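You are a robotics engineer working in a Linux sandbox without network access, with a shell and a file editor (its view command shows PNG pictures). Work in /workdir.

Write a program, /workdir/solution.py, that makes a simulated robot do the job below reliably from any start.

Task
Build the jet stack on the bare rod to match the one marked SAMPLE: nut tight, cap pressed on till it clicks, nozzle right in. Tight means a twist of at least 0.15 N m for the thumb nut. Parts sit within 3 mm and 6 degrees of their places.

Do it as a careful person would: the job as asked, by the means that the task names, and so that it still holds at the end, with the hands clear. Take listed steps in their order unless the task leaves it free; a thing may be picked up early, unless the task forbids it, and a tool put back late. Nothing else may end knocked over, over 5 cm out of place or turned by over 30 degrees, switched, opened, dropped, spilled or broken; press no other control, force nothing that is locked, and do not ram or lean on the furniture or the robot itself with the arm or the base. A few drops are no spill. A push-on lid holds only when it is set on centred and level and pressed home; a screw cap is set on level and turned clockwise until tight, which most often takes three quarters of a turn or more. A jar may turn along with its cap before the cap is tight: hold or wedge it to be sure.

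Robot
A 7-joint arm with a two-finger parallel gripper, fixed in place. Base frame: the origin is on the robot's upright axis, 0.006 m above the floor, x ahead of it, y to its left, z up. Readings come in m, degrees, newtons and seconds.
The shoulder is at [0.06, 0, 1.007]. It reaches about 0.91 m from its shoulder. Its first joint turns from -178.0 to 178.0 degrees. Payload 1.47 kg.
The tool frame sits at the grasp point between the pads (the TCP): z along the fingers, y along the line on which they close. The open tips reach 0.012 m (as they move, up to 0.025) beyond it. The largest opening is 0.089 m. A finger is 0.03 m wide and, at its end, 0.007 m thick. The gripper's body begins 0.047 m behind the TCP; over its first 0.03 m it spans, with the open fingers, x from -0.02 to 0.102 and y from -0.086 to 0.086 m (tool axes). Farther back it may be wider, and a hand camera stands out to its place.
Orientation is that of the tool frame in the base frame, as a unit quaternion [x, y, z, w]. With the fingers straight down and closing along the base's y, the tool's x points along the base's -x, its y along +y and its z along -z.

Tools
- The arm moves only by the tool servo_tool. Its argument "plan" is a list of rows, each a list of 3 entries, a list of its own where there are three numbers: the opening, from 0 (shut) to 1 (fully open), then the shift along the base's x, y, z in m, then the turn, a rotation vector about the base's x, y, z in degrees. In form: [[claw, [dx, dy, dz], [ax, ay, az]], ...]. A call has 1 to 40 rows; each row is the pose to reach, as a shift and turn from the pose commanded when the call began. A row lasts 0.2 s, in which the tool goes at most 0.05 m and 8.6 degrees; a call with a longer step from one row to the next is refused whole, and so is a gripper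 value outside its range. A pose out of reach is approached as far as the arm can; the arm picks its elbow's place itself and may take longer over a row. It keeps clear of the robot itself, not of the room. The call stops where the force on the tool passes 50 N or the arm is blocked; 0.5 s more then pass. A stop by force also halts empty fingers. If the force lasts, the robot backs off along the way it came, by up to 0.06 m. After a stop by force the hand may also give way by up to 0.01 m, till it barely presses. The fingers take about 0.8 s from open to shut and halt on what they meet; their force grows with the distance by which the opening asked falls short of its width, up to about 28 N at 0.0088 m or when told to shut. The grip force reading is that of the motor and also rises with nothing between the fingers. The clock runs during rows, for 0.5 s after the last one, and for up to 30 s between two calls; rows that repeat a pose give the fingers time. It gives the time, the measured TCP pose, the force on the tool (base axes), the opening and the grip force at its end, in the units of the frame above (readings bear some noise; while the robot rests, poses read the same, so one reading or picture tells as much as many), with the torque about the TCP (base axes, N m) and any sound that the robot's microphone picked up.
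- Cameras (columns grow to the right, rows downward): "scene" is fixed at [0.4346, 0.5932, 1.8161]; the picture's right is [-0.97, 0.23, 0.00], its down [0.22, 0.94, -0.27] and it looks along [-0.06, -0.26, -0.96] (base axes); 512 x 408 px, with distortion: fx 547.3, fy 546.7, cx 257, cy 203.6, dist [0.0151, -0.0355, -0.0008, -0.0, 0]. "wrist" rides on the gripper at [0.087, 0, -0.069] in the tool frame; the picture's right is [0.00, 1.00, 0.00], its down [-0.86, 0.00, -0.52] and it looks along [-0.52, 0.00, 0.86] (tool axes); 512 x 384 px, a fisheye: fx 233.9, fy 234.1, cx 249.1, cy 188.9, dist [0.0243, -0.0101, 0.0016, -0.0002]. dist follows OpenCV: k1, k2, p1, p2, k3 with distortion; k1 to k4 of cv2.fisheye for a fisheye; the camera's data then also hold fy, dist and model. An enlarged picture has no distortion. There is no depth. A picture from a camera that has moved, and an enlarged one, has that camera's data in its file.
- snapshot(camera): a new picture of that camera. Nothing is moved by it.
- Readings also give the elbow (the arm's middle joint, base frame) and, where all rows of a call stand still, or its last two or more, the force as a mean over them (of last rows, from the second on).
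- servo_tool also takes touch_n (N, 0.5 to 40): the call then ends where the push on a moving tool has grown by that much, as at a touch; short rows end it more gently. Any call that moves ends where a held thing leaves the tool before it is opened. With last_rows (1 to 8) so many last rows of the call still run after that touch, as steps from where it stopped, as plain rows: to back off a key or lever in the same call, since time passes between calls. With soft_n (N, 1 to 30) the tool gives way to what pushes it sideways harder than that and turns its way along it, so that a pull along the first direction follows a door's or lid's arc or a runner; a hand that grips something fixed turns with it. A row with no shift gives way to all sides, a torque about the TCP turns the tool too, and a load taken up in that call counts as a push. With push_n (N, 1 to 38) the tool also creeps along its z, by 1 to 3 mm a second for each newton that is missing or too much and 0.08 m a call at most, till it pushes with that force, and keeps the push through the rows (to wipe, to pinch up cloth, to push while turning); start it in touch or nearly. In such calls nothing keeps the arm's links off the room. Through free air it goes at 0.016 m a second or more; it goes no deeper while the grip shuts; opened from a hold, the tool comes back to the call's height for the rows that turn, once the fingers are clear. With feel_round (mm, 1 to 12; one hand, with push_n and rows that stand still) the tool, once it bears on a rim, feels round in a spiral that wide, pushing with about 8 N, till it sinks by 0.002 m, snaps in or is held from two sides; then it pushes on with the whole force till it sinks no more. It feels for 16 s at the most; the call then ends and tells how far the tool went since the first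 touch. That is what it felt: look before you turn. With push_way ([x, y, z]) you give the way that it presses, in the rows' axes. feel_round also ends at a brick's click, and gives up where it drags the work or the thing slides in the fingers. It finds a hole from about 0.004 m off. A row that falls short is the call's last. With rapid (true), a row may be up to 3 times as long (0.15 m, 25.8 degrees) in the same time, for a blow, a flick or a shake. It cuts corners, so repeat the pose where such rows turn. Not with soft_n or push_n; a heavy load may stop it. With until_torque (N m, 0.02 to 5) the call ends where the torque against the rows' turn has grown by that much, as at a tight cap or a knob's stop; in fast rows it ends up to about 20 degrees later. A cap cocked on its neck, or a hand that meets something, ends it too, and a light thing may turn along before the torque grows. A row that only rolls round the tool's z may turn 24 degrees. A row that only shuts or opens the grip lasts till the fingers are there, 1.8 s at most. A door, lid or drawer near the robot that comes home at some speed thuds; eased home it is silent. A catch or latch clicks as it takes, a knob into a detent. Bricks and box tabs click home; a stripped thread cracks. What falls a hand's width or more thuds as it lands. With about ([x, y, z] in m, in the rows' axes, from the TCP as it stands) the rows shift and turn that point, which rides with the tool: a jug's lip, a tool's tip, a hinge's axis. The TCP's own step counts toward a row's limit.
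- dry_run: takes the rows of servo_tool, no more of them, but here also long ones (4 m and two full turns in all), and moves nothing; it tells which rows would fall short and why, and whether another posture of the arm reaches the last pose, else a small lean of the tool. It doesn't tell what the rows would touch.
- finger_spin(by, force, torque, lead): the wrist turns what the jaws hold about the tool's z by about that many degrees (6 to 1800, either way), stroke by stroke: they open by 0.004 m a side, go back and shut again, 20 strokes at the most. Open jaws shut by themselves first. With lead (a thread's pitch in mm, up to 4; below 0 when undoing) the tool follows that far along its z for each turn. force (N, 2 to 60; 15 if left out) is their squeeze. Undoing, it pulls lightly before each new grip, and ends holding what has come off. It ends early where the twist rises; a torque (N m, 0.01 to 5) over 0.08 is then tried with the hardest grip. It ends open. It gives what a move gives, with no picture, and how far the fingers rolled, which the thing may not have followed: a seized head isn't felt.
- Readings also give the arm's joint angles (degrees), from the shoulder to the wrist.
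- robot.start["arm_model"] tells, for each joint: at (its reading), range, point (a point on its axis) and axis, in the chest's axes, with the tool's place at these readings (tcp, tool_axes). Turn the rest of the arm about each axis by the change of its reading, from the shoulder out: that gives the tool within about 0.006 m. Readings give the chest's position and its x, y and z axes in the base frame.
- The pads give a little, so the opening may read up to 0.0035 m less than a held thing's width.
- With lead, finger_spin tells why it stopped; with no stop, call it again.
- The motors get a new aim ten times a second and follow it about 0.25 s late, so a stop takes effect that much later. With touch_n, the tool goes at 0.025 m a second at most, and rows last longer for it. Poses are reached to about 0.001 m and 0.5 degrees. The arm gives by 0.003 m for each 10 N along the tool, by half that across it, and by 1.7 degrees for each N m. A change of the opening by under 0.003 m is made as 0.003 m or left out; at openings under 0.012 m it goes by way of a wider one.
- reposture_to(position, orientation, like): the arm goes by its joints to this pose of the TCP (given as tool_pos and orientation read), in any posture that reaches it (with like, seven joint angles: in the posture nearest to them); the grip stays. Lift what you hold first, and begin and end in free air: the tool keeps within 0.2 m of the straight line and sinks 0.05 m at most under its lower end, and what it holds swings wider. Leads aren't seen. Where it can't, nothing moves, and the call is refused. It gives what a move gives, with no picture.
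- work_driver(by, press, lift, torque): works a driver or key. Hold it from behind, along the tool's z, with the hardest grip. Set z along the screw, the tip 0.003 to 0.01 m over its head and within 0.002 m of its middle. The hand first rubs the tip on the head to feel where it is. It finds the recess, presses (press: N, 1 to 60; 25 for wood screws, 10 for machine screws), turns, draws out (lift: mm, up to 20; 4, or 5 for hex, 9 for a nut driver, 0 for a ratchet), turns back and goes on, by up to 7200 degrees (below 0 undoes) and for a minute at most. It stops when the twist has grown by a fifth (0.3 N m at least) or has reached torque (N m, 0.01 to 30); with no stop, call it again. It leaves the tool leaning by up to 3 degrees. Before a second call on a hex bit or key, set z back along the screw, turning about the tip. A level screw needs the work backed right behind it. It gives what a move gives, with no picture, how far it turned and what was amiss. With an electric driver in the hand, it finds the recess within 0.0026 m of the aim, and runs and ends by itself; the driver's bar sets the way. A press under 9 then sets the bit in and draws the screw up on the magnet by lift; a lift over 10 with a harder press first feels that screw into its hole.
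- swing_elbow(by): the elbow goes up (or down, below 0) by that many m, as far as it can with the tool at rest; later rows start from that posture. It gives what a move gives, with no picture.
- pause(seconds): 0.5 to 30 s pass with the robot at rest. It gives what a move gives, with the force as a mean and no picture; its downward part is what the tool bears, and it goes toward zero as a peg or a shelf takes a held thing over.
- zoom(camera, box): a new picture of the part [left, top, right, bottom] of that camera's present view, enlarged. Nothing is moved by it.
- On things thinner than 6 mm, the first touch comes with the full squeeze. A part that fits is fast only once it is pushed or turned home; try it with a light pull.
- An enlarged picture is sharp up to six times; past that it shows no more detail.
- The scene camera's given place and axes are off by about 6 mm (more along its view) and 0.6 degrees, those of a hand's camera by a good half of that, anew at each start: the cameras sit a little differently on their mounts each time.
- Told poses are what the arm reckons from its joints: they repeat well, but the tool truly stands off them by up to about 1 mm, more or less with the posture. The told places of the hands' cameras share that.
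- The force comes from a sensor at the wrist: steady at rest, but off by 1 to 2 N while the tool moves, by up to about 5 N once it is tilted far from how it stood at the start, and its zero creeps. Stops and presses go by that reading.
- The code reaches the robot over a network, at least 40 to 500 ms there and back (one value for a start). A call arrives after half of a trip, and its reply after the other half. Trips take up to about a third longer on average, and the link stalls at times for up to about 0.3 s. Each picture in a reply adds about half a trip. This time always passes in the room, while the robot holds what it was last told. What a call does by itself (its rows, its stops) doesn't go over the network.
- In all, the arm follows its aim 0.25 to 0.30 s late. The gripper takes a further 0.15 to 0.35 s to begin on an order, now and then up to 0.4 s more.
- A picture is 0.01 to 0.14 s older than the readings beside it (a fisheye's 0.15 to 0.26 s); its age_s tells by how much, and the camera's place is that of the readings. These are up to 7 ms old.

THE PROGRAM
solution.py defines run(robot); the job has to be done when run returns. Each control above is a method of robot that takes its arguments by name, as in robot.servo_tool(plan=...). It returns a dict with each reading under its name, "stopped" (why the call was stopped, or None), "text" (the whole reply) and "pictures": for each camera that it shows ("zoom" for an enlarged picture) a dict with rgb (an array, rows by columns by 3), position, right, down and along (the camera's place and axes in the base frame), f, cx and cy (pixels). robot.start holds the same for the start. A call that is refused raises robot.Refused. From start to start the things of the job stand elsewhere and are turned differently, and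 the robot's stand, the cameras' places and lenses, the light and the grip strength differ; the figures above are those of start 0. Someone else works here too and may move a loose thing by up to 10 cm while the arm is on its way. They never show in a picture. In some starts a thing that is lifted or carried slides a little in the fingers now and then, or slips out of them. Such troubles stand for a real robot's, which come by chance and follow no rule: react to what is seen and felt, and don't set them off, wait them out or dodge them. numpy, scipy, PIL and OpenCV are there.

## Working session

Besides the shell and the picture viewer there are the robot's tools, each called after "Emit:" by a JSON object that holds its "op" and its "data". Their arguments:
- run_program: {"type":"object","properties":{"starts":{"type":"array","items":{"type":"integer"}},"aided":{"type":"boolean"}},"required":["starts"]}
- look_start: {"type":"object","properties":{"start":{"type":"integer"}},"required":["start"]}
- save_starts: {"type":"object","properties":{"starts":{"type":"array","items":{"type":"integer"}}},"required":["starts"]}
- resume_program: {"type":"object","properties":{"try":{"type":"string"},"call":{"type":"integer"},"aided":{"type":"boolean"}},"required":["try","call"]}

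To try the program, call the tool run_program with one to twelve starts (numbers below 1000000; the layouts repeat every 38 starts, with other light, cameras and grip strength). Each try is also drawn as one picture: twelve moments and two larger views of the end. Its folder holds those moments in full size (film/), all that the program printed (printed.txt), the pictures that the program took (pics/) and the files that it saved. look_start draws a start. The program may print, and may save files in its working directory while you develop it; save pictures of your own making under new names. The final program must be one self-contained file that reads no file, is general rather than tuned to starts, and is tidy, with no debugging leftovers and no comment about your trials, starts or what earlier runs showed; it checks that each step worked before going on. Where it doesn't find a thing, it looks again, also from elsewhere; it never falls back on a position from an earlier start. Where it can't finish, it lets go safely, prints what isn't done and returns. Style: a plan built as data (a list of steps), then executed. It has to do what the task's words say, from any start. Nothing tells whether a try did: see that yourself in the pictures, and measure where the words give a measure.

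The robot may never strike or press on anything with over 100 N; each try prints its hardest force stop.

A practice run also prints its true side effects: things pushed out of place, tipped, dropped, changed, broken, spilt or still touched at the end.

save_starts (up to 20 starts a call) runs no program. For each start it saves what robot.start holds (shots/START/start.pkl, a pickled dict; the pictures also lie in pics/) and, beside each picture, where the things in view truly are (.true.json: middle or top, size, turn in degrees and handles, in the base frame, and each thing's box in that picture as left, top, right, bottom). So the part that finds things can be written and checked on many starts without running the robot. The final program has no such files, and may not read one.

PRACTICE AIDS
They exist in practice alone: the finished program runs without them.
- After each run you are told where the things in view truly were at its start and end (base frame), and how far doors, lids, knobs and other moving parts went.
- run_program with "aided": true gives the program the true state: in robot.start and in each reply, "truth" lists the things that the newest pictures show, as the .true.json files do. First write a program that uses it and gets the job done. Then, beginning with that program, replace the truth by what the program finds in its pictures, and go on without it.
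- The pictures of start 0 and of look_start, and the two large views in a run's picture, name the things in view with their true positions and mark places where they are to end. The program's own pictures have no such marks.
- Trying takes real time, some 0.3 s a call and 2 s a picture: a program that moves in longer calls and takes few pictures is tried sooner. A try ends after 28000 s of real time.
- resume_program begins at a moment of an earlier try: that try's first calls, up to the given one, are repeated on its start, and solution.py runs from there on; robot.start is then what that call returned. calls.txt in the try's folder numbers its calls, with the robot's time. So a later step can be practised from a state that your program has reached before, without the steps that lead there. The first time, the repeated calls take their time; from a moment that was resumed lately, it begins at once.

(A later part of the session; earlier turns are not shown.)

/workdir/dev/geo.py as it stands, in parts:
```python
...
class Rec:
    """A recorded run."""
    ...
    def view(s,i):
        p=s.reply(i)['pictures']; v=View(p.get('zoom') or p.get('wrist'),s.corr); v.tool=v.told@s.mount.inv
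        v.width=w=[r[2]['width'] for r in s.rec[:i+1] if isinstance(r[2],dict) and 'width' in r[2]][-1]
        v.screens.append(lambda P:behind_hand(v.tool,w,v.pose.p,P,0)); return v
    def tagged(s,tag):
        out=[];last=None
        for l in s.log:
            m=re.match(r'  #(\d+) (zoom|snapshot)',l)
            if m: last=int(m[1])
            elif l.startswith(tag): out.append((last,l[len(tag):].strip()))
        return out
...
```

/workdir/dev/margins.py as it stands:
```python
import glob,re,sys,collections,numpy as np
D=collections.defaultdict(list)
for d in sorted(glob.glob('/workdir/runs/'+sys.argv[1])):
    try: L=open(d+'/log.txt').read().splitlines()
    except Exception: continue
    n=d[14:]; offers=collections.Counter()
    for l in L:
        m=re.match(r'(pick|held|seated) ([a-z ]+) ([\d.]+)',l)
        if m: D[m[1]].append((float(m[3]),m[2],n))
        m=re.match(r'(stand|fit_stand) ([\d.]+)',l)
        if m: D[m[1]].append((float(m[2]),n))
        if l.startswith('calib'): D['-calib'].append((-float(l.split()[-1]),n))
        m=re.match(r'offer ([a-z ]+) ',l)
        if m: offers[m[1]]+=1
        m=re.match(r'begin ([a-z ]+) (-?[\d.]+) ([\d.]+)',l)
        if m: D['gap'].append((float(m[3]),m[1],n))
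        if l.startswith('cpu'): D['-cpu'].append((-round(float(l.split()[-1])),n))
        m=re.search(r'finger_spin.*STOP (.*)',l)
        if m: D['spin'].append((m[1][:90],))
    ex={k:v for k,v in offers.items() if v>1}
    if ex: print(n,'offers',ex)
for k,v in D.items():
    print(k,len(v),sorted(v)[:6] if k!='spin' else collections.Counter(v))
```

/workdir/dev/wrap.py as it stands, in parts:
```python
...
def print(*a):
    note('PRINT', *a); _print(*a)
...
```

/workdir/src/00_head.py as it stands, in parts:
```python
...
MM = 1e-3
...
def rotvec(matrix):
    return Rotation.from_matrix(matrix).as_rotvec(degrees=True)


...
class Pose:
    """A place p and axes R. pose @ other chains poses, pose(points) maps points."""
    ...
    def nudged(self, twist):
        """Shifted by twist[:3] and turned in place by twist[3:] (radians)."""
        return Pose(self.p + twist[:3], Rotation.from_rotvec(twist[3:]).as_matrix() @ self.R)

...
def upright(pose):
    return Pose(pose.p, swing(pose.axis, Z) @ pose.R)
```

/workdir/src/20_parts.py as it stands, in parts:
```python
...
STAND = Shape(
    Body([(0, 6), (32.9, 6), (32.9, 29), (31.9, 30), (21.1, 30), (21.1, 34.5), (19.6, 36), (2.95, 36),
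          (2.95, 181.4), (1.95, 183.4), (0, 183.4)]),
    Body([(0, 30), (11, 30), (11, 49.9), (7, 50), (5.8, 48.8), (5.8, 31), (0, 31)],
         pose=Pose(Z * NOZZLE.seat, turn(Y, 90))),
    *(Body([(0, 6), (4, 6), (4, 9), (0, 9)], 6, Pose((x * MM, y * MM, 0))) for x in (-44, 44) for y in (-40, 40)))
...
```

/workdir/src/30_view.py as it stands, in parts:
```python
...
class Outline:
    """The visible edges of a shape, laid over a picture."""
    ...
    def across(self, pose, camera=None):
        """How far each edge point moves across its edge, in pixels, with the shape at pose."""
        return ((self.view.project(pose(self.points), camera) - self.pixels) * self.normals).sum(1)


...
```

Emit:
{"op": "run_program", "data": {"starts": [86,87,88,89,90,91,92,93,94,95,96,97]}}

```text
start 86: the program ran to its end; ended at 851 s after 365 calls; force stops 0; side effects: none; picture: runs/046_start86/film.png
truly, at the start (base frame, m): splash ring middle [0.647, 0.14, 0.743], turned 30.0 degrees; widest chimney middle [0.485, -0.024, 0.754], turned 52.0 degrees; widest skirt middle [0.422, -0.306, 0.748], turned 119.0 degrees; wide chimney middle [0.565, -0.344, 0.752], turned 36.0 degrees; wide skirt middle [0.603, 0.035, 0.748], turned -54.0 degrees; narrow chimney middle [0.627, -0.077, 0.751], turned -22.0 degrees; narrow skirt middle [0.411, -0.177, 0.748], turned -77.0 degrees; narrowest chimney middle [0.37, -0.417, 0.75], turned 61.0 degrees; narrowest skirt middle [0.477, 0.134, 0.745], turned 168.0 degrees; ejector nozzle middle [0.693, -0.26, 0.746], turned -95.0 degrees; thumb nut middle [0.545, -0.445, 0.744], turned -150.0 degrees; cold cap middle [0.606, -0.546, 0.745], turned -97.0 degrees
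truly, at the end (base frame, m): splash ring middle [0.567, -0.162, 0.773], turned -1.0 degrees; widest chimney middle [0.567, -0.162, 0.784], turned 65.0 degrees; widest skirt middle [0.567, -0.161, 0.801], turned 152.0 degrees; wide chimney middle [0.567, -0.161, 0.819], turned 65.0 degrees; wide skirt middle [0.567, -0.161, 0.834], turned -85.0 degrees; narrow chimney middle [0.567, -0.161, 0.851], turned -34.0 degrees; narrow skirt middle [0.567, -0.161, 0.865], turned -73.0 degrees; narrowest chimney middle [0.567, -0.161, 0.881], turned 96.0 degrees; narrowest skirt middle [0.567, -0.161, 0.891], turned 132.0 degrees; ejector nozzle middle [0.56, -0.217, 0.755], turned 53.0 degrees; cold cap middle [0.566, -0.161, 0.921], turned -38.0 degrees
Looking again: the stands are not in view
The stack is built: nut tight, cap clicked on, nozzle right in.

start 87: the program ran to its end; ended at 865 s after 401 calls; force stops 0; side effects: none; picture: runs/046_start87/film.png
truly, at the start (base frame, m): splash ring middle [0.577, 0.123, 0.748], turned -2.0 degrees; widest chimney middle [0.624, 0.32, 0.759], turned 130.0 degrees; widest skirt middle [0.683, -0.303, 0.753], turned 154.0 degrees; wide chimney middle [0.569, -0.24, 0.757], turned 127.0 degrees; wide skirt middle [0.593, 0.232, 0.753], turned 68.0 degrees; narrow chimney middle [0.501, -0.203, 0.756], turned -147.0 degrees; narrow skirt middle [0.547, 0.021, 0.753], turned -121.0 degrees; narrowest chimney middle [0.524, -0.427, 0.755], turned 135.0 degrees; narrowest skirt middle [0.691, -0.124, 0.75], turned -102.0 degrees; ejector nozzle middle [0.788, -0.06, 0.751], turned -78.0 degrees; thumb nut middle [0.586, -0.3, 0.75], turned -40.0 degrees; cold cap middle [0.646, -0.203,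 0.75], turned -59.0 degrees
truly, at the end (base frame, m): splash ring middle [0.648, 0.008, 0.778], turned -10.0 degrees; widest chimney middle [0.648, 0.008, 0.789], turned 102.0 degrees; widest skirt middle [0.648, 0.008, 0.806], turned 167.0 degrees; wide chimney middle [0.648, 0.008, 0.824], turned 159.0 degrees; wide skirt middle [0.648, 0.008, 0.839], turned 40.0 degrees; narrow chimney middle [0.648, 0.008, 0.856], turned -95.0 degrees; narrow skirt middle [0.648, 0.009, 0.87], turned -129.0 degrees; narrowest chimney middle [0.648, 0.008, 0.886], turned -178.0 degrees; narrowest skirt middle [0.647, 0.009, 0.896], turned -100.0 degrees; ejector nozzle middle [0.65, -0.048, 0.76], turned -29.0 degrees; cold cap middle [0.648, 0.009, 0.926], turned -35.0 degrees
Could not put the cold cap in its place: it slipped out of the fingers
Could not put the ejector nozzle in its place: it slipped out of the fingers
The stack is built: nut tight, cap clicked on, nozzle right in.

start 88: the program ran to its end; ended at 905 s after 406 calls; force stops 0; side effects: none; picture: runs/046_start88/film.png
truly, at the start (base frame, m): splash ring middle [0.066, 0.643, 0.744], turned 30.0 degrees; widest chimney middle [0.179, 0.596, 0.755], turned -152.0 degrees; widest skirt middle [0.357, 0.332, 0.749], turned 72.0 degrees; wide chimney middle [0.268, 0.43, 0.753], turned -108.0 degrees; wide skirt middle [0.213, 0.496, 0.749], turned -21.0 degrees; narrow chimney middle [0.432, 0.421, 0.752], turned -66.0 degrees; narrow skirt middle [0.616, 0.241, 0.749], turned -54.0 degrees; narrowest chimney middle [0.678, 0.381, 0.751], turned -14.0 degrees; narrowest skirt middle [0.414, 0.642, 0.746], turned 109.0 degrees; ejector nozzle middle [0.453, 0.526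, 0.747], turned -73.0 degrees; thumb nut middle [0.431, 0.283, 0.745], turned 92.0 degrees; cold cap middle [0.631, 0.304, 0.746], turned -78.0 degrees
truly, at the end (base frame, m): splash ring middle [0.355, 0.484, 0.774], turned -42.0 degrees; widest chimney middle [0.355, 0.484, 0.785], turned 171.0 degrees; widest skirt middle [0.355, 0.484, 0.802], turned 91.0 degrees; wide chimney middle [0.355, 0.484, 0.82], turned -104.0 degrees; wide skirt middle [0.355, 0.484, 0.835], turned -37.0 degrees; narrow chimney middle [0.355, 0.484, 0.852], turned -58.0 degrees; narrow skirt middle [0.356, 0.485, 0.866], turned -4.0 degrees; narrowest chimney middle [0.356, 0.485, 0.882], turned 35.0 degrees; narrowest skirt middle [0.356, 0.485, 0.891], turned 87.0 degrees; ejector nozzle middle [0.401, 0.451, 0.756], turned 154.0 degrees; cold cap middle [0.356, 0.484, 0.922], turned -44.0 degrees
Could not put the widest chimney in its place: the widest chimney is not where it was
Could not push the ejector nozzle right in: the ejector nozzle does not go right in
Could not push the ejector nozzle right in: the ejector nozzle does not go right in
Could not push the ejector nozzle right in: the ejector nozzle does not go right in
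Not done: push the ejector nozzle right in; take the hand clear

start 89: the program ran to its end; ended at 1177 s after 528 calls; force stops 0; side effects: none; picture: runs/046_start89/film.png
truly, at the start (base frame, m): splash ring middle [0.277, 0.528, 0.737], turned 158.0 degrees; widest chimney middle [0.329, 0.325, 0.748], turned 39.0 degrees; widest skirt middle [0.639, 0.362, 0.742], turned -109.0 degrees; wide chimney middle [0.657, 0.035, 0.746], turned 70.0 degrees; wide skirt middle [0.436, 0.187, 0.742], turned -92.0 degrees; narrow chimney middle [0.387, 0.26, 0.745], turned 117.0 degrees; narrow skirt middle [0.548, 0.002, 0.742], turned 177.0 degrees; narrowest chimney middle [0.403, 0.317, 0.744], turned 180.0 degrees; narrowest skirt middle [0.43, 0.633, 0.739], turned -96.0 degrees; ejector nozzle middle [0.733, 0.168, 0.74], turned -28.0 degrees; thumb nut middle [0.531, 0.069, 0.739], turned -135.0 degrees; cold cap middle [0.673, -0.056, 0.739], turned 116.0 degrees
truly, at the end (base frame, m): splash ring middle [0.527, 0.265, 0.767], turned 114.0 degrees; widest chimney middle [0.527, 0.265, 0.778], turned 35.0 degrees; widest skirt middle [0.527, 0.265, 0.795], turned -173.0 degrees; wide chimney middle [0.527, 0.265, 0.813], turned 91.0 degrees; wide skirt middle [0.527, 0.265, 0.828], turned -102.0 degrees; narrow chimney middle [0.527, 0.265, 0.845], turned 142.0 degrees; narrow skirt middle [0.528, 0.265, 0.859], turned -162.0 degrees; narrowest chimney middle [0.528, 0.265, 0.875], turned 155.0 degrees; narrowest skirt middle [0.527, 0.265, 0.885], turned -123.0 degrees; ejector nozzle middle [0.556, 0.217, 0.749], turned 132.0 degrees; cold cap middle [0.527, 0.265, 0.915], turned 151.0 degrees
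Could not put the wide skirt in its place: it slipped out of the fingers
Could not put the thumb nut in its place: it slipped out of the fingers
Could not put the thumb nut in its place: the thumb nut does not sit well in the fingers
Could not put the ejector nozzle in its place: it slipped out of the fingers
Could not put the ejector nozzle in its place: it slipped out of the fingers
The stack is built: nut tight, cap clicked on, nozzle right in.

start 90: the program ran to its end; ended at 901 s after 364 calls; force stops 0; side effects: none; picture: runs/046_start90/film.png
truly, at the start (base frame, m): splash ring middle [0.445, 0.404, 0.749], turned 167.0 degrees; widest chimney middle [0.697, 0.395, 0.76], turned -82.0 degrees; widest skirt middle [0.588, 0.106, 0.754], turned 146.0 degrees; wide chimney middle [0.715, 0.302, 0.758], turned 95.0 degrees; wide skirt middle [0.461, 0.221, 0.754], turned -58.0 degrees; narrow chimney middle [0.616, 0.218, 0.757], turned 162.0 degrees; narrow skirt middle [0.771, 0.068, 0.754], turned -132.0 degrees; narrowest chimney middle [0.527, 0.196, 0.756], turned -37.0 degrees; narrowest skirt middle [0.318, 0.424, 0.751], turned 141.0 degrees; ejector nozzle middle [0.663, 0.176, 0.752], turned -35.0 degrees; thumb nut middle [0.69, 0.108, 0.75], turned 126.0 degrees; cold cap middle [0.751, 0.154, 0.751], turned -53.0 degrees
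truly, at the end (base frame, m): splash ring middle [0.573, 0.312, 0.779], turned 4.0 degrees; widest chimney middle [0.572, 0.312, 0.79], turned -60.0 degrees; widest skirt middle [0.572, 0.311, 0.807], turned 134.0 degrees; wide chimney middle [0.573, 0.311, 0.825], turned 117.0 degrees; wide skirt middle [0.573, 0.311, 0.84], turned -75.0 degrees; narrow chimney middle [0.573, 0.311, 0.857], turned 155.0 degrees; narrow skirt middle [0.572, 0.312, 0.87], turned -89.0 degrees; narrowest chimney middle [0.573, 0.312, 0.886], turned -18.0 degrees; narrowest skirt middle [0.572, 0.312, 0.896], turned 112.0 degrees; ejector nozzle middle [0.606, 0.267, 0.761], turned 174.0 degrees; cold cap middle [0.572, 0.312, 0.927], turned -21.0 degrees
Could not put the narrowest skirt in its place: the narrowest skirt is not where it was
The stack is built: nut tight, cap clicked on, nozzle right in.

start 91: the program ran to its end; ended at 760 s after 351 calls; force stops 0; side effects: none; picture: runs/046_start91/film.png
truly, at the start (base frame, m): splash ring middle [0.22, 0.306, 0.751], turned 103.0 degrees; widest chimney middle [0.208, 0.476, 0.762], turned -108.0 degrees; widest skirt middle [0.367, 0.215, 0.756], turned -149.0 degrees; wide chimney middle [0.523, 0.4, 0.76], turned 65.0 degrees; wide skirt middle [0.051, 0.392, 0.756], turned -163.0 degrees; narrow chimney middle [0.304, 0.261, 0.759], turned 148.0 degrees; narrow skirt middle [0.341, 0.387, 0.756], turned -145.0 degrees; narrowest chimney middle [0.527, 0.31, 0.758], turned -81.0 degrees; narrowest skirt middle [0.477, 0.268, 0.753], turned -57.0 degrees; ejector nozzle middle [0.6, 0.297, 0.754], turned -50.0 degrees; thumb nut middle [0.648, 0.18, 0.753], turned -73.0 degrees; cold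 cap middle [0.548, 0.105, 0.753], turned -158.0 degrees
truly, at the end (base frame, m): splash ring middle [0.418, 0.316, 0.781], turned 130.0 degrees; widest chimney middle [0.418, 0.315, 0.792], turned -141.0 degrees; widest skirt middle [0.418, 0.316, 0.809], turned -161.0 degrees; wide chimney middle [0.418, 0.316, 0.827], turned 78.0 degrees; wide skirt middle [0.418, 0.316, 0.842], turned 135.0 degrees; narrow chimney middle [0.418, 0.316, 0.859], turned 165.0 degrees; narrow skirt middle [0.418, 0.315, 0.873], turned -163.0 degrees; narrowest chimney middle [0.418, 0.315, 0.889], turned -79.0 degrees; narrowest skirt middle [0.418, 0.316, 0.899], turned -50.0 degrees; ejector nozzle middle [0.465, 0.285, 0.763], turned 156.0 degrees; cold cap middle [0.417, 0.316, 0.929], turned -125.0 degrees
The stack is built: nut tight, cap clicked on, nozzle right in.

start 92: the program ran to its end; ended at 878 s after 375 calls; force stops 0; side effects: none; picture: runs/046_start92/film.png
truly, at the start (base frame, m): splash ring middle [0.276, 0.414, 0.741], turned -83.0 degrees; widest chimney middle [0.31, 0.544, 0.752], turned 153.0 degrees; widest skirt middle [0.624, 0.317, 0.746], turned 52.0 degrees; wide chimney middle [0.764, 0.212, 0.75], turned 2.0 degrees; wide skirt middle [0.313, 0.313, 0.746], turned -89.0 degrees; narrow chimney middle [0.482, 0.428, 0.749], turned -33.0 degrees; narrow skirt middle [0.571, 0.096, 0.746], turned -112.0 degrees; narrowest chimney middle [0.545, 0.418, 0.748], turned 29.0 degrees; narrowest skirt middle [0.558, 0.356, 0.743], turned -16.0 degrees; ejector nozzle middle [0.487, 0.241, 0.744], turned -62.0 degrees; thumb nut middle [0.472, 0.06, 0.743], turned 120.0 degrees; cold cap middle [0.626, 0.15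, 0.743], turned -55.0 degrees
truly, at the end (base frame, m): splash ring middle [0.448, 0.331, 0.771], turned -105.0 degrees; widest chimney middle [0.448, 0.331, 0.782], turned 89.0 degrees; widest skirt middle [0.447, 0.331, 0.799], turned 84.0 degrees; wide chimney middle [0.447, 0.33, 0.817], turned 60.0 degrees; wide skirt middle [0.447, 0.331, 0.832], turned -112.0 degrees; narrow chimney middle [0.447, 0.33, 0.849], turned -35.0 degrees; narrow skirt middle [0.448, 0.331, 0.863], turned -79.0 degrees; narrowest chimney middle [0.448, 0.33, 0.879], turned 32.0 degrees; narrowest skirt middle [0.447, 0.331, 0.889], turned -4.0 degrees; ejector nozzle middle [0.489, 0.293, 0.753], turned 94.0 degrees; cold cap middle [0.447, 0.331, 0.919], turned -28.0 degrees
The stack is built: nut tight, cap clicked on, nozzle right in.

start 93: the program ran to its end; ended at 854 s after 382 calls; force stops 0; side effects: none; picture: runs/046_start93/film.png
truly, at the start (base frame, m): splash ring middle [0.308, 0.38, 0.746], turned -4.0 degrees; widest chimney middle [0.621, 0.438, 0.757], turned -58.0 degrees; widest skirt middle [0.726, 0.159, 0.751], turned -158.0 degrees; wide chimney middle [0.528, 0.239, 0.755], turned -61.0 degrees; wide skirt middle [0.181, 0.449, 0.751], turned -104.0 degrees; narrow chimney middle [0.228, 0.5, 0.754], turned 35.0 degrees; narrow skirt middle [0.622, 0.12, 0.751], turned -3.0 degrees; narrowest chimney middle [0.478, 0.467, 0.753], turned 97.0 degrees; narrowest skirt middle [0.588, 0.334, 0.748], turned 105.0 degrees; ejector nozzle middle [0.644, 0.358, 0.749], turned -37.0 degrees; thumb nut middle [0.671, 0.033, 0.747], turned 96.0 degrees; cold cap middle [0.579, 0.205, 0.748], turned -115.0 degrees
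truly, at the end (base frame, m): splash ring middle [0.48, 0.357, 0.776], turned 0.0 degrees; widest chimney middle [0.48, 0.358, 0.787], turned -23.0 degrees; widest skirt middle [0.48, 0.358, 0.804], turned -105.0 degrees; wide chimney middle [0.48, 0.358, 0.822], turned -66.0 degrees; wide skirt middle [0.48, 0.358, 0.837], turned -169.0 degrees; narrow chimney middle [0.48, 0.358, 0.854], turned -5.0 degrees; narrow skirt middle [0.48, 0.358, 0.867], turned 27.0 degrees; narrowest chimney middle [0.48, 0.358, 0.883], turned 82.0 degrees; narrowest skirt middle [0.48, 0.357, 0.893], turned 105.0 degrees; ejector nozzle middle [0.523, 0.321, 0.758], turned -178.0 degrees; cold cap middle [0.48, 0.357, 0.924], turned -101.0 degrees
The stack is built: nut tight, cap clicked on, nozzle right in.

start 94: the program ran to its end; ended at 826 s after 365 calls; force stops 0; side effects: none; picture: runs/046_start94/film.png
truly, at the start (base frame, m): splash ring middle [0.168, 0.671, 0.755], turned 100.0 degrees; widest chimney middle [0.246, 0.534, 0.766], turned 97.0 degrees; widest skirt middle [0.329, 0.317, 0.76], turned 176.0 degrees; wide chimney middle [0.619, 0.377, 0.764], turned 168.0 degrees; wide skirt middle [0.054, 0.591, 0.76], turned 81.0 degrees; narrow chimney middle [0.31, 0.485, 0.763], turned -120.0 degrees; narrow skirt middle [0.452, 0.214, 0.76], turned -71.0 degrees; narrowest chimney middle [0.684, 0.088, 0.762], turned 3.0 degrees; narrowest skirt middle [0.287, 0.429, 0.757], turned 103.0 degrees; ejector nozzle middle [0.543, 0.325, 0.758], turned -59.0 degrees; thumb nut middle [0.575, 0.141, 0.756], turned 54.0 degrees; cold cap middle [0.533, 0.495, 0.757], turned -166.0 degrees
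truly, at the end (base frame, m): splash ring middle [0.405, 0.439, 0.785], turned -117.0 degrees; widest chimney middle [0.405, 0.438, 0.796], turned 79.0 degrees; widest skirt middle [0.405, 0.438, 0.813], turned 148.0 degrees; wide chimney middle [0.405, 0.438, 0.831], turned -149.0 degrees; wide skirt middle [0.405, 0.438, 0.846], turned 43.0 degrees; narrow chimney middle [0.405, 0.438, 0.863], turned -135.0 degrees; narrow skirt middle [0.405, 0.438, 0.876], turned -44.0 degrees; narrowest chimney middle [0.406, 0.438, 0.892], turned 56.0 degrees; narrowest skirt middle [0.405, 0.438, 0.902], turned 91.0 degrees; ejector nozzle middle [0.45, 0.403, 0.767], turned 154.0 degrees; cold cap middle [0.405, 0.438, 0.933], turned -153.0 degrees
Could not put the narrow chimney in its place: the narrow chimney is not where it was
The stack is built: nut tight, cap clicked on, nozzle right in.

start 95: the program ran to its end; ended at 795 s after 355 calls; force stops 0; side effects: none; picture: runs/046_start95/film.png
truly, at the start (base frame, m): splash ring middle [0.303, 0.519, 0.738], turned 94.0 degrees; widest chimney middle [0.546, 0.587, 0.749], turned 5.0 degrees; widest skirt middle [0.51, 0.461, 0.743], turned 19.0 degrees; wide chimney middle [0.548, 0.353, 0.747], turned -96.0 degrees; wide skirt middle [0.145, 0.582, 0.743], turned -166.0 degrees; narrow chimney middle [0.365, 0.475, 0.746], turned -145.0 degrees; narrow skirt middle [0.438, 0.409, 0.743], turned 135.0 degrees; narrowest chimney middle [0.345, 0.633, 0.745], turned 145.0 degrees; narrowest skirt middle [0.234, 0.635, 0.74], turned 32.0 degrees; ejector nozzle middle [0.618, 0.485, 0.741], turned -42.0 degrees; thumb nut middle [0.593, 0.227, 0.74], turned 35.0 degrees; cold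 cap middle [0.696, 0.289, 0.74], turned 48.0 degrees
truly, at the end (base frame, m): splash ring middle [0.417, 0.542, 0.768], turned 102.0 degrees; widest chimney middle [0.417, 0.542, 0.779], turned 17.0 degrees; widest skirt middle [0.417, 0.543, 0.796], turned 7.0 degrees; wide chimney middle [0.417, 0.543, 0.814], turned -98.0 degrees; wide skirt middle [0.417, 0.542, 0.829], turned 157.0 degrees; narrow chimney middle [0.417, 0.542, 0.846], turned -152.0 degrees; narrow skirt middle [0.417, 0.542, 0.86], turned -153.0 degrees; narrowest chimney middle [0.416, 0.542, 0.876], turned 123.0 degrees; narrowest skirt middle [0.417, 0.542, 0.886], turned -5.0 degrees; ejector nozzle middle [0.462, 0.508, 0.75], turned 153.0 degrees; cold cap middle [0.417, 0.542, 0.916], turned 96.0 degrees
The stack is built: nut tight, cap clicked on, nozzle right in.

start 96: the program ran to its end; ended at 805 s after 361 calls; force stops 0; side effects: none; picture: runs/046_start96/film.png
truly, at the start (base frame, m): splash ring middle [0.342, 0.591, 0.735], turned 7.0 degrees; widest chimney middle [0.233, 0.379, 0.746], turned 15.0 degrees; widest skirt middle [0.633, 0.263, 0.74], turned 151.0 degrees; wide chimney middle [0.531, 0.04, 0.744], turned 7.0 degrees; wide skirt middle [0.29, 0.22, 0.74], turned -128.0 degrees; narrow chimney middle [0.361, 0.234, 0.743], turned 82.0 degrees; narrow skirt middle [0.587, -0.084, 0.74], turned 154.0 degrees; narrowest chimney middle [0.649, -0.171, 0.742], turned 20.0 degrees; narrowest skirt middle [0.398, 0.363, 0.737], turned 173.0 degrees; ejector nozzle middle [0.659, 0.181, 0.738], turned -85.0 degrees; thumb nut middle [0.543, -0.027, 0.737], turned -121.0 degrees; cold cap middle [0.703, -0.054, 0.737],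 turned 100.0 degrees
truly, at the end (base frame, m): splash ring middle [0.518, 0.218, 0.765], turned -53.0 degrees; widest chimney middle [0.518, 0.218, 0.776], turned -10.0 degrees; widest skirt middle [0.518, 0.219, 0.793], turned 167.0 degrees; wide chimney middle [0.518, 0.219, 0.811], turned 32.0 degrees; wide skirt middle [0.518, 0.218, 0.826], turned -179.0 degrees; narrow chimney middle [0.518, 0.218, 0.843], turned 56.0 degrees; narrow skirt middle [0.518, 0.218, 0.857], turned -166.0 degrees; narrowest chimney middle [0.519, 0.218, 0.873], turned 70.0 degrees; narrowest skirt middle [0.518, 0.219, 0.883], turned 143.0 degrees; ejector nozzle middle [0.55, 0.172, 0.747], turned 122.0 degrees; cold cap middle [0.518, 0.218, 0.913], turned 131.0 degrees
The stack is built: nut tight, cap clicked on, nozzle right in.

start 97: the program ran to its end; ended at 1009 s after 429 calls; force stops 0; side effects: none; picture: runs/046_start97/film.png
truly, at the start (base frame, m): splash ring middle [0.583, 0.43, 0.75], turned 112.0 degrees; widest chimney middle [0.515, 0.323, 0.761], turned 153.0 degrees; widest skirt middle [0.623, -0.305, 0.755], turned 4.0 degrees; wide chimney middle [0.499, 0.189, 0.759], turned -72.0 degrees; wide skirt middle [0.721, 0.051, 0.755], turned 2.0 degrees; narrow chimney middle [0.495, -0.014, 0.758], turned -179.0 degrees; narrow skirt middle [0.651, -0.207, 0.755], turned 6.0 degrees; narrowest chimney middle [0.565, 0.197, 0.757], turned 39.0 degrees; narrowest skirt middle [0.574, 0.281, 0.752], turned 136.0 degrees; ejector nozzle middle [0.656, -0.038, 0.753], turned -90.0 degrees; thumb nut middle [0.328, -0.236, 0.752], turned -17.0 degrees; cold cap middle [0.521, -0.161, 0.752], turned -66.0 degrees
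truly, at the end (base frame, m): splash ring middle [0.589, 0.1, 0.78], turned 42.0 degrees; widest chimney middle [0.589, 0.1, 0.791], turned 128.0 degrees; widest skirt middle [0.589, 0.1, 0.808], turned 69.0 degrees; wide chimney middle [0.589, 0.1, 0.826], turned -92.0 degrees; wide skirt middle [0.589, 0.1, 0.841], turned 38.0 degrees; narrow chimney middle [0.589, 0.099, 0.858], turned -169.0 degrees; narrow skirt middle [0.589, 0.1, 0.872], turned 54.0 degrees; narrowest chimney middle [0.589, 0.1, 0.888], turned 30.0 degrees; narrowest skirt middle [0.589, 0.1, 0.898], turned 115.0 degrees; ejector nozzle middle [0.574, 0.045, 0.762], turned 83.0 degrees; cold cap middle [0.589, 0.099, 0.928], turned 42.0 degrees
Looking again: the camera does not see enough
Could not put the cold cap in its place: it slipped out of the fingers
The stack is built: nut tight, cap clicked on, nozzle right in.
```

```bash
cd /workdir && W=200 dev/lg 046_start88 "STEP put the ejector" | grep -v "^ *?" | sed -e 's/push_way: \[[^]]*\],//' | sed -n '10,48p'; echo; for d in runs/0{32,46}_*; do sed -n '/STEP push the ej/,$p' $d/log.txt | grep "^press" | head -3 | awk '{printf "%s:%.1f ",$2,$3}'; echo -n "| "; done; echo; python dev/margins.py '046_*' | cut -c1-330
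```

```text
 #343 {rows: 4, d: [0.0, 0.0, 47.9]} t 790.7 p [455.9 512.6 815.2] F [ 0.3 -0.6 -1.1] w 18.4 21.0 
held ejector nozzle 0.6174 shift [ 1.49 1.09 -1.16] turn [ 0.79 -0.43 -0.89] w 18.4
 #346 {rows: 6, d: [-24.9, -82.4, 1.6]} t 794.5 p [431.8 430.6 817.2] F [ 0.4 -0.3 -0.7] w 18.4 20.1 
begin get to the stand 0.047 0.04 7.5776
 #347 {touch_n: 3, rows: 9, d: [0.0, 0.0, -40.0]} t 796.9 p [431.7 431. 777.1] F [ 0.4 -0.6 -0.7] w 18.4 20.1 
stand 0.6425 [ 0.94 -1.99 0.73]
held ejector nozzle 0.5465 shift [ 0.37 0.07 -0.32] turn [ 0.04 0.06 -0.08] w 18.4
 #351 {rows: 1, d: [-1.0, -1.4, 0.1]} t 801.8 p [429.8 428.9 776.9] F [ 0.4 -0.4 -1. ] w 18.4 20.8 
 #352 {touch_n: 7, rows: 17, d: [-22.3, 16.0, -0.0]} t 805.8 p [411.2 443.2 778. ] F [ 3.6 -4.4 1.6] w 18.4 20.2 
offer ejector nozzle [0. 0. 0.] [-0.28 -0.17 1.85]
 #353 {rows: 2, d: [3.1, -2.6, 0.4]} t 806.8 p [411.3 443.2 777.9] F [ 1.2 -1.1 -0.2] w 18.4 20.5 
 #354 {rows: 1, d: [0.0, 0.0, 0.0]} t 808.0 p [411.3 443.2 777.9] F [ 0.3 -0.8 0. ] w 26.4 0.1 
 #355 {rows: 6, d: [6.5, -4.6, 59.5]} t 809.8 p [418. 438.3 837.1] F [ 0.6 -0.4 -0.1] w 26.4 0.0 
seated ejector nozzle 0.6643 [-1.32 -0.88 2.85] 3.9837
STEP push the ejector nozzle right in
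MARK 357 357
 #358 {rows: 3, d: [27.0, -18.5, -27.1]} t 813.1 p [444.9 419.9 809.8] F [ 0.3 -0.2 0. ] w 0.0 21.6 
begin get behind the ejector nozzle 0.0142 0.04 0.0
 #359 {touch_n: 3, rows: 8, d: [0.0, 0.0, -40.0]} t 815.3 p [444.3 419.8 770.1] F [ 0.4 -0.3 -0.3] w 0.0 20.8 
 #360 {rows: 1, d: [0.0, 0.0, 0.0]} t 816.1 p [444.3 419.8 770.5] F [ 0.5 -0.2 -0.2] w 0.0 21.3 
 #361 {touch_n: 3.0, rows: 18, d: [-21.1, 15.2, -0.0]} t 819.4 p [430.7 430. 770.9] F [ 1.2 -0.7 -0.1] w 0.0 21.9 STOP stopped in row 14: TOUCH
 #362 {push_n: 8,  rows: 6, d: [0.0, 0.0, 0.0]} t 821.2 p [430.5 430.4 771.4] F [ 6.4 -4.6 2.4] w 0.0 22.2 
press 8 2.2298
 #363 {push_n: 16,  rows: 6, d: [0.0, 0.0, 0.0]} t 823.0 p [430.2 430.5 771.8] F [12.9 -8.6 1.9] w 0.0 21.8 
press 16 1.9281
 #364 {push_n: 24,  rows: 6, d: [0.0, 0.0, 0.0]} t 824.9 p [430. 430.5 771.9] F [ 19.1 -14.1 1.9] w 0.0 22.5 
press 24 1.7659
 #365 {push_n: 32,  rows: 6, d: [0.0, 0.0, 0.0]} t 826.7 p [429.7 430.2 772.4] F [ 27. -18.1 1.3] w 0.0 22.0 
press 32 1.6983
 #366 {push_n: 38,  rows: 6, d: [0.0, 0.0, 0.0]} t 828.5 p [429.6 430.2 772.5] F [ 31.1 -22.5 1.6] w 0.0 21.9 
press 38 1.6172
 #367 {push_n: 38,  rows: 6, d: [0.0, 0.0, 0.0]} t 830.3 p [429.6 430.2 772.5] F [ 31.2 -22.3 1.5] w 0.0 21.7 
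press 38 1.6172
 #368 {rows: 12, d: [36.8, -26.6, 0.0]} t 833.3 p [437.9 424.1 770. ] F [ 0.1 -0.3 0. ] w 0.0 21.3 
 #370 {rows: 6, d: [6.8, -4.4, 40.2]} t 836.2 p [445.7 419.5 810.5] F [ 0.2 -0.2 -0.1] w 0.0 20.8 
PRINT Could not push the ejector nozzle right in: the ejector nozzle does not go right in
STEP put the ejector nozzle in its place
MARK 371 371
 #372 {rows: 11, d: [-63.8, -32.8, 71.4]} t 840.1 p [381.4 386.5 881.9] F [ 0.3 0.1 -0.2] w 0.0 21.4 

8:0.1 | 8:0.2 | 8:-0.3 | 8:-0.3 | 8:0.2 | 8:-0.6 | 8:-0.3 | 8:-0.5 | 8:-0.2 | | 8:0.2 | 8:0.8 | 8:0.5 | 8:-0.6 | 8:2.2 16:1.9 24:1.8 | 8:0.6 | 8:-0.1 | 8:-0.6 | 8:-0.9 | 8:0.0 | 8:-0.1 | 8:-0.1 | 8:-0.1 | 8:1.5 16:0.8 | 
046_start87 offers {'cold cap': 2}
046_start89 offers {'narrowest skirt': 2}
046_start90 offers {'thumb nut': 4}
046_start91 offers {'narrow skirt': 2}
046_start96 offers {'thumb nut': 2, 'cold cap': 4}
046_start97 offers {'widest skirt': 2}
fit_stand 97 [(0.6262, '046_start90'), (0.6522, '046_start97'), (0.6624, '046_start97'), (0.663, '046_start97'), (0.6631, '046_start97'), (0.6632, '046_start97')]
-calib 12 [(-1.1917, '046_start88'), (-0.917, '046_start92'), (-0.6971, '046_start95'), (-0.5952, '046_start89'), (-0.483, '046_start86'), (-0.4383, '046_start97')]
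gap 362 [(0.003, 'get at the narrowest skirt', '046_start88'), (0.0051, 'get at the ejector nozzle', '046_start93'), (0.0053, 'get at the wide skirt', '046_start97'), (0.0053, 'get at the widest skirt', '046_start89'), (0.0057, 'get at the widest chimney', '046_start90'), (0.006, 'get at the cold cap', '046_start97')]
pick 167 [(0.0456, 'narrowest skirt', '046_start90'), (0.1436, 'widest chimney', '046_start88'), (0.1517, 'narrow chimney', '046_start94'), (0.4872, 'thumb nut', '046_start91'), (0.517, 'thumb nut', '046_start86'), (0.517, 'thumb nut', '046_start90')]
held 313 [(0.0, 'thumb nut', '046_start89'), (0.4567, 'thumb nut', '046_start87'), (0.4663, 'ejector nozzle', '046_start96'), (0.4702, 'thumb nut', '046_start90'), (0.4717, 'thumb nut', '046_start87'), (0.4847, 'thumb nut', '046_start92')]
stand 168 [(0.4544, '046_start90'), (0.4572, '046_start95'), (0.4702, '046_start95'), (0.4711, '046_start90'), (0.4826, '046_start90'), (0.4889, '046_start90')]
seated 179 [(0.0, 'ejector nozzle', '046_start86'), (0.0, 'ejector nozzle', '046_start87'), (0.0, 'ejector nozzle', '046_start89'), (0.0, 'ejector nozzle', '046_start90'), (0.0, 'ejector nozzle', '046_start91'), (0.0, 'ejector nozzle', '046_start92')]
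spin 12 Counter({('the twist at the wrist rose to the torque asked for',): 12})
-cpu 12 [(-236, '046_start89'), (-162, '046_start88'), (-138, '046_start87'), (-134, '046_start97'), (-127, '046_start94'), (-125, '046_start93')]
```

```bash
cd /workdir && for s in 88 92 91; do echo == $s; grep -E "^fit_stand|^calib" runs/046_start$s/log.txt | cut -c1-120;  grep -E "^stand" runs/046_start$s/log.txt | cut -d' ' -f3- | tr -s ' ' | tr '\n' ' '; echo; done; grep -E "pause" runs/046_start88/log.txt | head -6 | sed 's/.* p \[/[/; s/ F .* J / J /'; grep -E "track" runs/046_start88/log.txt | head -9; sed -n 1,58p src/30_view.py
```

```text
== 88
fit_stand 0.7677 [353.01 484.71 743.75] [  0.01   0.14 -36.42]
fit_stand 0.7172 [306.87 675.09 743.14] [  0.04   0.05 -36.62]
fit_stand 0.7125 [350.81 483.92 741.1 ] [ -0.14   0.13 -36.63]
fit_stand 0.7241 [352.91 484.42 743.65] [  0.06   0.25 -36.58]
fit_stand 0.7314 [354.   482.08 742.17] [  0.06  -0.04 -36.74]
fit_stand 0.7452 [355.56 483.88 743.83] [  0.06   0.1  -36.66]
fit_stand 0.7147 [355.2  485.29 743.36] [  0.16   0.26 -36.59]
fit_stand 0.7515 [359.51 483.47 744.66] [  0.3    0.19 -36.73]
calib [353.86 485.22 738.68] -35.8286 [ 0.35 -1.58  4.58] [ 0.05  0.39 -0.53] 1.1917
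[ 0.52 -1.68 -0.87] [-0.19 -1.96 -1.38] [ 0.3 -2.14 -0.96] [ 0.59 -1.68 -0.96] [ 0.25 -2.01 -0.95] [0.65 0.1 0.01] [-0.11 -0.98 -0.38] [ 1.1 -0.72 0.02] [ 0.91 -1. -0.22] [0.34 0.18 0.3 ] [-0.37 -0.61 -0.48] [ 0.41 -1.3 0.03] [ 0.46 -1.03 -0.28] [ 0.94 -1.99 0.73] 
== 92
fit_stand 0.7542 [445.72 329.71 739.15] [ -0.53  -0.1  -41.91]
fit_stand 0.73 [418.15 523.51 736.4 ] [ -0.55  -0.16 -42.  ]
fit_stand 0.7326 [446.23 333.43 741.07] [ -0.46  -0.03 -42.05]
fit_stand 0.7143 [446.81 330.55 739.08] [ -0.53   0.02 -41.84]
fit_stand 0.7427 [446.15 332.4  738.96] [ -0.41  -0.37 -42.  ]
fit_stand 0.7168 [444.81 332.63 739.8 ] [ -0.26  -0.21 -41.8 ]
fit_stand 0.7323 [444.93 332.14 739.16] [ -0.1   -0.19 -41.89]
fit_stand 0.7618 [444.34 330.45 739.59] [  0.17   0.07 -41.84]
calib [446.   331.29 737.67] -42.7702 [-0.44 -2.17  1.17] [-0.04 -0.24  0.79] 0.917
[ 0.89 0.75 -0.06] [ 1.31 0.95 -0.59] [-0.69 -0.4 -0.49] [-0.78 0.53 -0.54] [-1.47 0.46 -1.19] [-1.06 0.12 -0.58] [-0.19 0.13 -0.78] [-0.69 0.31 -0.91] [ 0. 0.14 -0.37] [ 0.19 -0.04 -0.11] [ 0.19 0.15 -0.66] [-0.27 0.55 -0.81] [-0.3 0.23 -0.56] [ 0.67 1.36 -0.48] 
== 91
fit_stand 0.8078 [412.56 317.62 748.77] [ -0.07  -0.01 -32.42]
fit_stand 0.7641 [352.53 501.96 750.15] [ -0.21  -0.01 -32.62]
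fit_stand 0.7534 [414.09 320.32 747.04] [ -0.25  -0.01 -32.52]
fit_stand 0.7521 [413.87 319.26 749.63] [ -0.22   0.2  -32.44]
fit_stand 0.7769 [412.55 318.48 748.91] [ -0.32   0.05 -32.54]
fit_stand 0.7714 [414.21 311.   749.62] [ -0.3   -0.31 -32.5 ]
fit_stand 0.7638 [417.86 310.09 749.33] [ -0.07  -0.32 -32.5 ]
fit_stand 0.8109 [420.02 309.26 747.21] [  0.14  -0.17 -32.54]
calib [417.69 315.39 745.99] -32.5165 [-3.94  0.75  5.38] [-0.18  0.12  0.17] 0.3058
[ 0.08 -0.47 0.12] [ 0.42 -0.32 0.06] [-0.25 0.65 -0.81] [ 0.03 0.33 -0.2 ] [ 0.23 0.7 -0.27] [ 0.06 -0.01 0.11] [0.13 0.06 0.29] [-0.11 0. 0.24] [-0.27 0.8 -0.79] [ 0.08 -0.04 -0.84] [ 0.13 0.07 -0.5 ] [-0.01 -0.05 -0.58] [-0.03 -0.18 -0.19] [ 0.08 0.05 -0.3 ] 
[232.2 544.4 925.9] J [ 74  29  12  87 -34  79 -58]  
[ 347.6  486.2 1012.9] J [  47   18   15   87   -5   76 -101]  
[256.5 441.7 957.3] J [  50   -4   20  126  -13   48 -126]  
[345.3 417.5 980.5] J [ 43   6  13 107  -2  66 153]  
[ 356.8  479.5 1013.6] J [ 49  17  11  87  -4  75 117]  
[446.3 387.4 925.9] J [ 24  20  11 101  28  66  68]  
   track [ 0.02  0.06  0.02  0.   -0.01 -0.  ]
   track [-0.08  0.06 -0.02 -0.01  0.01  0.01]
   track [-0.07 -0.05 -0.01 -0.    0.01 -0.02]
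   track [ 0.01 -0.17  0.03  0.17  0.24 -0.06]
   track [ 0.01  0.25 -0.16 -0.11 -0.39 -0.03]
   track [-0.12 -0.76 -0.24  0.17  0.08  0.14]
   track [-0.23  0.82  0.1  -0.14 -0.18  0.25]
   track [ 0.33 -0.55  0.69 -0.07 -0.07 -0.24]
   track [ 0.03  0.32 -0.04  0.21 -0.06 -0.06]


# ---------------------------------------------------------------- pictures

class View:
    """A picture with the pose (right, down, along) and the lens of its camera."""

    def __init__(self, picture, correction=Pose()):
        self.rgb = np.asarray(picture["rgb"], np.float32)
        axes = np.c_[picture["right"], picture["down"], picture["along"]]
        self.told = Pose(picture["position"], Rotation.from_matrix(axes).as_matrix())
        self.pose = self.told @ correction
        self.focal = np.array([picture["f"], picture.get("fy", picture["f"])])
        self.centre = np.array([picture["cx"], picture["cy"]])
        self.fisheye = picture.get("model") == "fisheye"
        self.dist = np.asarray(picture.get("dist", np.zeros(5)), float)
        self.size = np.array(self.rgb.shape[1::-1])
        self.tool = None
        self.screens = []
        self.ridge_maps = {}

    def project(self, points, pose=None):
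        x, y, z = np.moveaxis((pose or self.pose).inv(points), -1, 0)
        k = self.dist
        if self.fisheye:
            r = np.hypot(x, y) + 1e-12
            a = np.minimum(np.arctan2(r, z), 1.7)
            scale = a * np.polyval([k[3], k[2], k[1], k[0], 1], a * a) / r
            x, y = x * scale, y * scale
        else:
            x, y = x / np.maximum(z, 1e-3), y / np.maximum(z, 1e-3)
            r2 = np.minimum(x * x + y * y, 1)
            scale = np.polyval([k[4], k[1], k[0], 1], r2)
            x, y = (x * scale + 2 * k[2] * x * y + k[3] * (r2 + 2 * x * x),
                    y * scale + 2 * k[3] * x * y + k[2] * (r2 + 2 * y * y))
        return np.stack([x, y], -1) * self.focal + self.centre

    def shows(self, points, border=3):
        """Which points lie in the picture and not behind one of its screens."""
        pixels = self.project(points)
        inside = ((pixels >= border) & (pixels < self.size - border)).all(-1)
        inside &= unit(points - self.pose.p) @ self.pose.axis > 0.5
        for hides in self.screens:
            inside &= ~hides(points)
        return inside

    def screen(self, shape, pose):
        """Leaves out what a shape at pose hides."""
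        self.screens.append(lambda points: shape.hides(pose.inv(self.pose.p), pose.inv(points)))

    def pixel_size(self, point):
        return max(self.pose.inv(point)[2], 0.03) / self.focal[0]

    def colours(self, points):
        return sample(self.rgb, self.project(points))

    def lift(self, pixel, near, normal=Z):
        """The point seen at pixel, in the plane through near."""
```

```bash
cd /workdir && cat > dev/cal2.py <<'EOF'
exec(open('/workdir/dev/geo.py').read())
nums=lambda l:np.array([float(x) for x in re.findall(r'-?\d+\.?\d*(?:e-?\d+)?',l)])
def cal(S,tilt=0,focal=0):
    lines=[Outline(v,STAND,p,15) for v,p in S]; guess=upright(S[0][1]); f0=[l.view.focal.copy() for l in lines]
    def un(x): return guess.nudged(np.r_[x[:3],x[10:12]*tilt,x[3]]),Pose().nudged(x[4:10])
    def ms(x):
        p,c=un(x); return np.concatenate([l.across(p,l.view.told@c) for l in lines])
    x=least_squares(lambda x:np.r_[ms(x)/5,x[4:7]/(4*MM),x[7:10]/.006,x[10:12]/.004],np.zeros(12),x_scale=1e-3).x
    return *un(x),ms(x).std()
for d in sorted(glob.glob('/workdir/runs/'+sys.argv[1])):
    R=Rec(d[14:]); S=[]
    for i,t in R.tagged('fit_stand')[-6:]:
        v=R.view(i); v.pose=v.told; n=nums(t); S.append((v,Pose(n[1:4]*MM,Rotation.from_rotvec(n[4:7],degrees=True).as_matrix())))
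    o=d[23:]
    for k in (0,1):
        p,c,r=cal(S,k); o+=' | %.2f %s %s c %s'%(r,(p(Z*.09)*1e3).round(1),rotvec(p.R).round(2),rotvec(c.R).round(1))
    print(o)
EOF
OMP_NUM_THREADS=1 python dev/cal2.py '046_*' | tr -s ' '; grep -h ^calib runs/0[23]*/log.txt | awk '$NF>0{print $NF}' | sort -rnu | head -8 | tr '\n' ' '
```

```text
86 | 0.48 [ 566.2 -161. 828.4] [ 0. -0. -96.64] c [-0. 0.1 0.2] | 0.48 [ 566.2 -161. 828.4] [ -0.04 0.05 -96.63] c [-0. 0.1 0.2]
87 | 0.36 [647.6 8.7 833.2] [ 0. -0. -87.61] c [-0. 0.3 0.3] | 0.35 [647.6 8.8 833.2] [ -0.07 -0.06 -87.63] c [-0. 0.3 0.3]
88 | 1.19 [353.9 485.2 828.7] [ 0. -0. -35.83] c [ 0. 0.4 -0.5] | 1.18 [353.9 485.2 828.7] [ 0.06 0.11 -35.8 ] c [ 0. 0.5 -0.5]
89 | 0.60 [525.9 264.9 821.9] [ 0. -0. -59.19] c [0.1 0.2 0.2] | 0.57 [526. 264.9 821.9] [ -0.08 0.08 -59.17] c [0.1 0.2 0.2]
90 | 0.40 [571.4 310.8 833.5] [ 0. -0. -52.4] c [-0.2 0. -0.1] | 0.38 [571.4 310.8 833.5] [ -0.08 0.02 -52.39] c [-0.2 0. -0.1]
91 | 0.31 [417.7 315.4 836. ] [ 0. 0. -32.52] c [-0.2 0.1 0.2] | 0.29 [417.7 315.4 836. ] [ -0.06 -0.07 -32.53] c [-0.2 0.1 0.2]
92 | 0.92 [446. 331.3 827.7] [ 0. 0. -42.77] c [-0. -0.2 0.8] | 0.88 [446. 331.4 827.7] [ -0.18 0.02 -42.74] c [ 0. -0.3 0.8]
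93 | 0.43 [479.2 356.6 831.8] [ -0. 0. -40.1] c [-0.2 0.1 -0.4] | 0.41 [479.2 356.6 831.9] [ -0.1 -0. -40.09] c [-0.1 0.1 -0.4]
94 | 0.27 [405.5 437.6 839.5] [ -0. 0. -37.79] c [-0.1 0.3 -0.3] | 0.25 [405.4 437.7 839.5] [ -0.03 -0.09 -37.82] c [-0.1 0.2 -0.3]
95 | 0.70 [415.8 540.6 823.6] [ 0. -0. -37.29] c [-0.1 0.2 -0.5] | 0.61 [415.8 540.7 823.6] [ -0.22 0.05 -37.25] c [-0.1 0.2 -0.5]
96 | 0.30 [517.8 218.6 819.8] [ -0. -0. -54.64] c [-0.2 -0. -0.1] | 0.30 [517.8 218.6 819.8] [ 0.02 -0.02 -54.65] c [-0.2 -0. -0.1]
97 | 0.44 [589.3 100. 833.8] [ -0. 0. -104.74] c [-0. 0.1 -0.2] | 0.44 [589.3 100. 833.8] [ -0.02 0. -104.74] c [-0. 0. -0.2]
0.6437 0.6054 0.5942 0.5509 0.5212 0.5161 0.5115 0.5099 
```

```bash
cd /workdir && cat > dev/seat.py <<'EOF'
import glob,re,sys,collections,numpy as np
np.set_printoptions(precision=2,suppress=True)
nums=lambda l:np.array([float(x) for x in re.findall(r'-?\d+\.?\d*(?:e-?\d+)?',l)])
D=collections.defaultdict(list)
for d in sorted(sum((glob.glob('/workdir/runs/'+g) for g in sys.argv[1:]),[])):
    try: L=open(d+'/log.txt').read().splitlines()
    except Exception: continue
    s=np.zeros(3)
    for l in L:
        if l.startswith('calib'): yaw=np.radians(nums(l)[3]); R=np.array([[np.cos(yaw),np.sin(yaw),0],[-np.sin(yaw),np.cos(yaw),0],[0,0,1]])
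        if l.startswith('STEP'): step=l.split()[1]
        if l.startswith('stand'): s=R@nums(l)[1:4]; D['stand'].append([np.hypot(*s[:2]),0,s[2],0,0])
        m=re.match(r'(seated|on stand) ([a-z ]+) (.*)',l)
        if m:
            n=nums(m[3]); k=m[2].split()[-1]; t=np.array([-s[2],s[1],s[0]]) if k=='nozzle' else s; o=n[1:4]
            if n[0]>.4 and abs(o[2])<8: D[m[1]+' '+step+' '+k].append([np.hypot(*o[:2]),np.hypot(*(o-t)[:2]),o[2],(o-t)[2],n[4]])
        if l.startswith('press 8') and step=='push': D['push'].append([0,0,nums(l)[1],nums(l)[1]-s[0],0])
for k,v in sorted(D.items()):
    v=np.array(v); print('%-24s n%3d lat %.1f rel %.1f | ax %.1f..%.1f sd %.2f rel %.1f..%.1f sd %.2f | ang %.1f'%(k,len(v),v[:,0].max(),v[:,1].max(),v[:,2].min(),v[:,2].max(),v[:,2].std(),v[:,3].min(),v[:,3].max(),v[:,3].std(),v[:,4].max()))
EOF
python dev/seat.py '03[0-5]_*' '046_*'; W=160 dev/lg 046_start89 "STEP put the thumb" | grep -v "^ *[#?]" | head -24
```

```text
on stand push nozzle     n 30 lat 1.2 rel 1.6 | ax -0.4..1.5 sd 0.40 rel -0.5..1.3 sd 0.39 | ang 4.6
on stand put cap         n  4 lat 0.6 rel 1.0 | ax 0.1..1.3 sd 0.47 rel 0.6..1.7 sd 0.51 | ang 0.3
on stand put nozzle      n  6 lat 1.3 rel 1.2 | ax 0.3..2.3 sd 0.83 rel 0.1..1.4 sd 0.42 | ang 4.2
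on stand put nut         n  4 lat 0.5 rel 0.7 | ax -0.9..5.3 sd 2.87 rel -0.4..5.9 sd 2.88 | ang 0.6
on stand tighten nut     n 31 lat 0.7 rel 1.3 | ax -1.0..6.3 sd 1.51 rel -0.5..7.2 sd 1.56 | ang 0.8
push                     n 33 lat 0.0 rel 0.0 | ax -0.9..2.6 sd 0.85 rel -0.8..0.9 sd 0.42 | ang 0.0
seated press cap         n 31 lat 1.9 rel 0.9 | ax -0.8..1.0 sd 0.45 rel -1.2..0.9 sd 0.41 | ang 0.6
seated put cap           n 29 lat 1.6 rel 0.9 | ax 0.5..1.9 sd 0.37 rel 0.9..2.1 sd 0.28 | ang 0.6
seated put chimney       n120 lat 1.7 rel 1.3 | ax -1.5..0.9 sd 0.41 rel -0.9..1.0 sd 0.36 | ang 1.0
seated put nozzle        n 29 lat 1.6 rel 1.3 | ax 0.6..2.9 sd 0.49 rel 0.7..2.4 sd 0.33 | ang 5.1
seated put nut           n 29 lat 0.6 rel 0.9 | ax 5.0..7.0 sd 0.50 rel 5.5..7.1 sd 0.36 | ang 1.2
seated put ring          n 31 lat 2.0 rel 1.4 | ax -1.5..0.7 sd 0.41 rel -0.7..0.6 sd 0.29 | ang 0.7
seated put skirt         n118 lat 2.2 rel 1.5 | ax -1.3..0.8 sd 0.39 rel -1.2..0.9 sd 0.39 | ang 0.9
seated tighten nut       n 31 lat 1.3 rel 0.9 | ax -2.0..0.8 sd 0.62 rel -1.5..1.1 sd 0.57 | ang 1.4
stand                    n418 lat 2.2 rel 0.0 | ax -1.6..1.0 sd 0.43 rel 0.0..0.0 sd 0.00 | ang 0.0
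STEP put the thumb nut in its place
MARK 301 301
begin get at the thumb nut 0.6145 0.04 0.0
pick thumb nut 0.5683 [ 0.19 -0.76 0.33] lean 0.0
held thumb nut 0.5337 shift [-1.45 0.49 -0.04] turn [-0.21 -0.16 -0.03] w 22.0
PRINT Could not put the thumb nut in its place: it slipped out of the fingers
STEP put the thumb nut in its place
MARK 313 313
scan [122.74 -76.51 0. ] thumb nut 0.8729 90.0
scan [189.9 121.11 0. ] ejector nozzle 0.8137 90.0
scan [347.23 -41.98 0. ] cold cap 0.8632 0.0
begin get at the thumb nut 3.4205 0.0363 52.0
pick thumb nut 0.7175 [ 0.32 -0.94 -0.03] lean 90.0
held thumb nut 0.0 shift [ 0.32 0.59 -0.62] turn [ 0.1 -0.29 -0.06] w 22.0
PRINT Could not put the thumb nut in its place: the thumb nut does not sit well in the fingers
begin put the thumb nut down 2.1977 0.04 26.0
STEP put the thumb nut in its place
MARK 334 334
scan [197.98 -87.83 0. ] thumb nut 0.8147 0.0
scan [347.62 -43.7 0. ] cold cap 0.8275 0.0
scan [184.55 117.45 0. ] ejector nozzle 0.6618 90.0
begin get at the thumb nut 0.6189 0.04 0.0
pick thumb nut 0.5456 [-0.35 -0.56 0.09] lean 0.0
held thumb nut 0.5166 shift [-0.92 0.55 0.66] turn [-0.05 0.43 0.01] w 22.0
```

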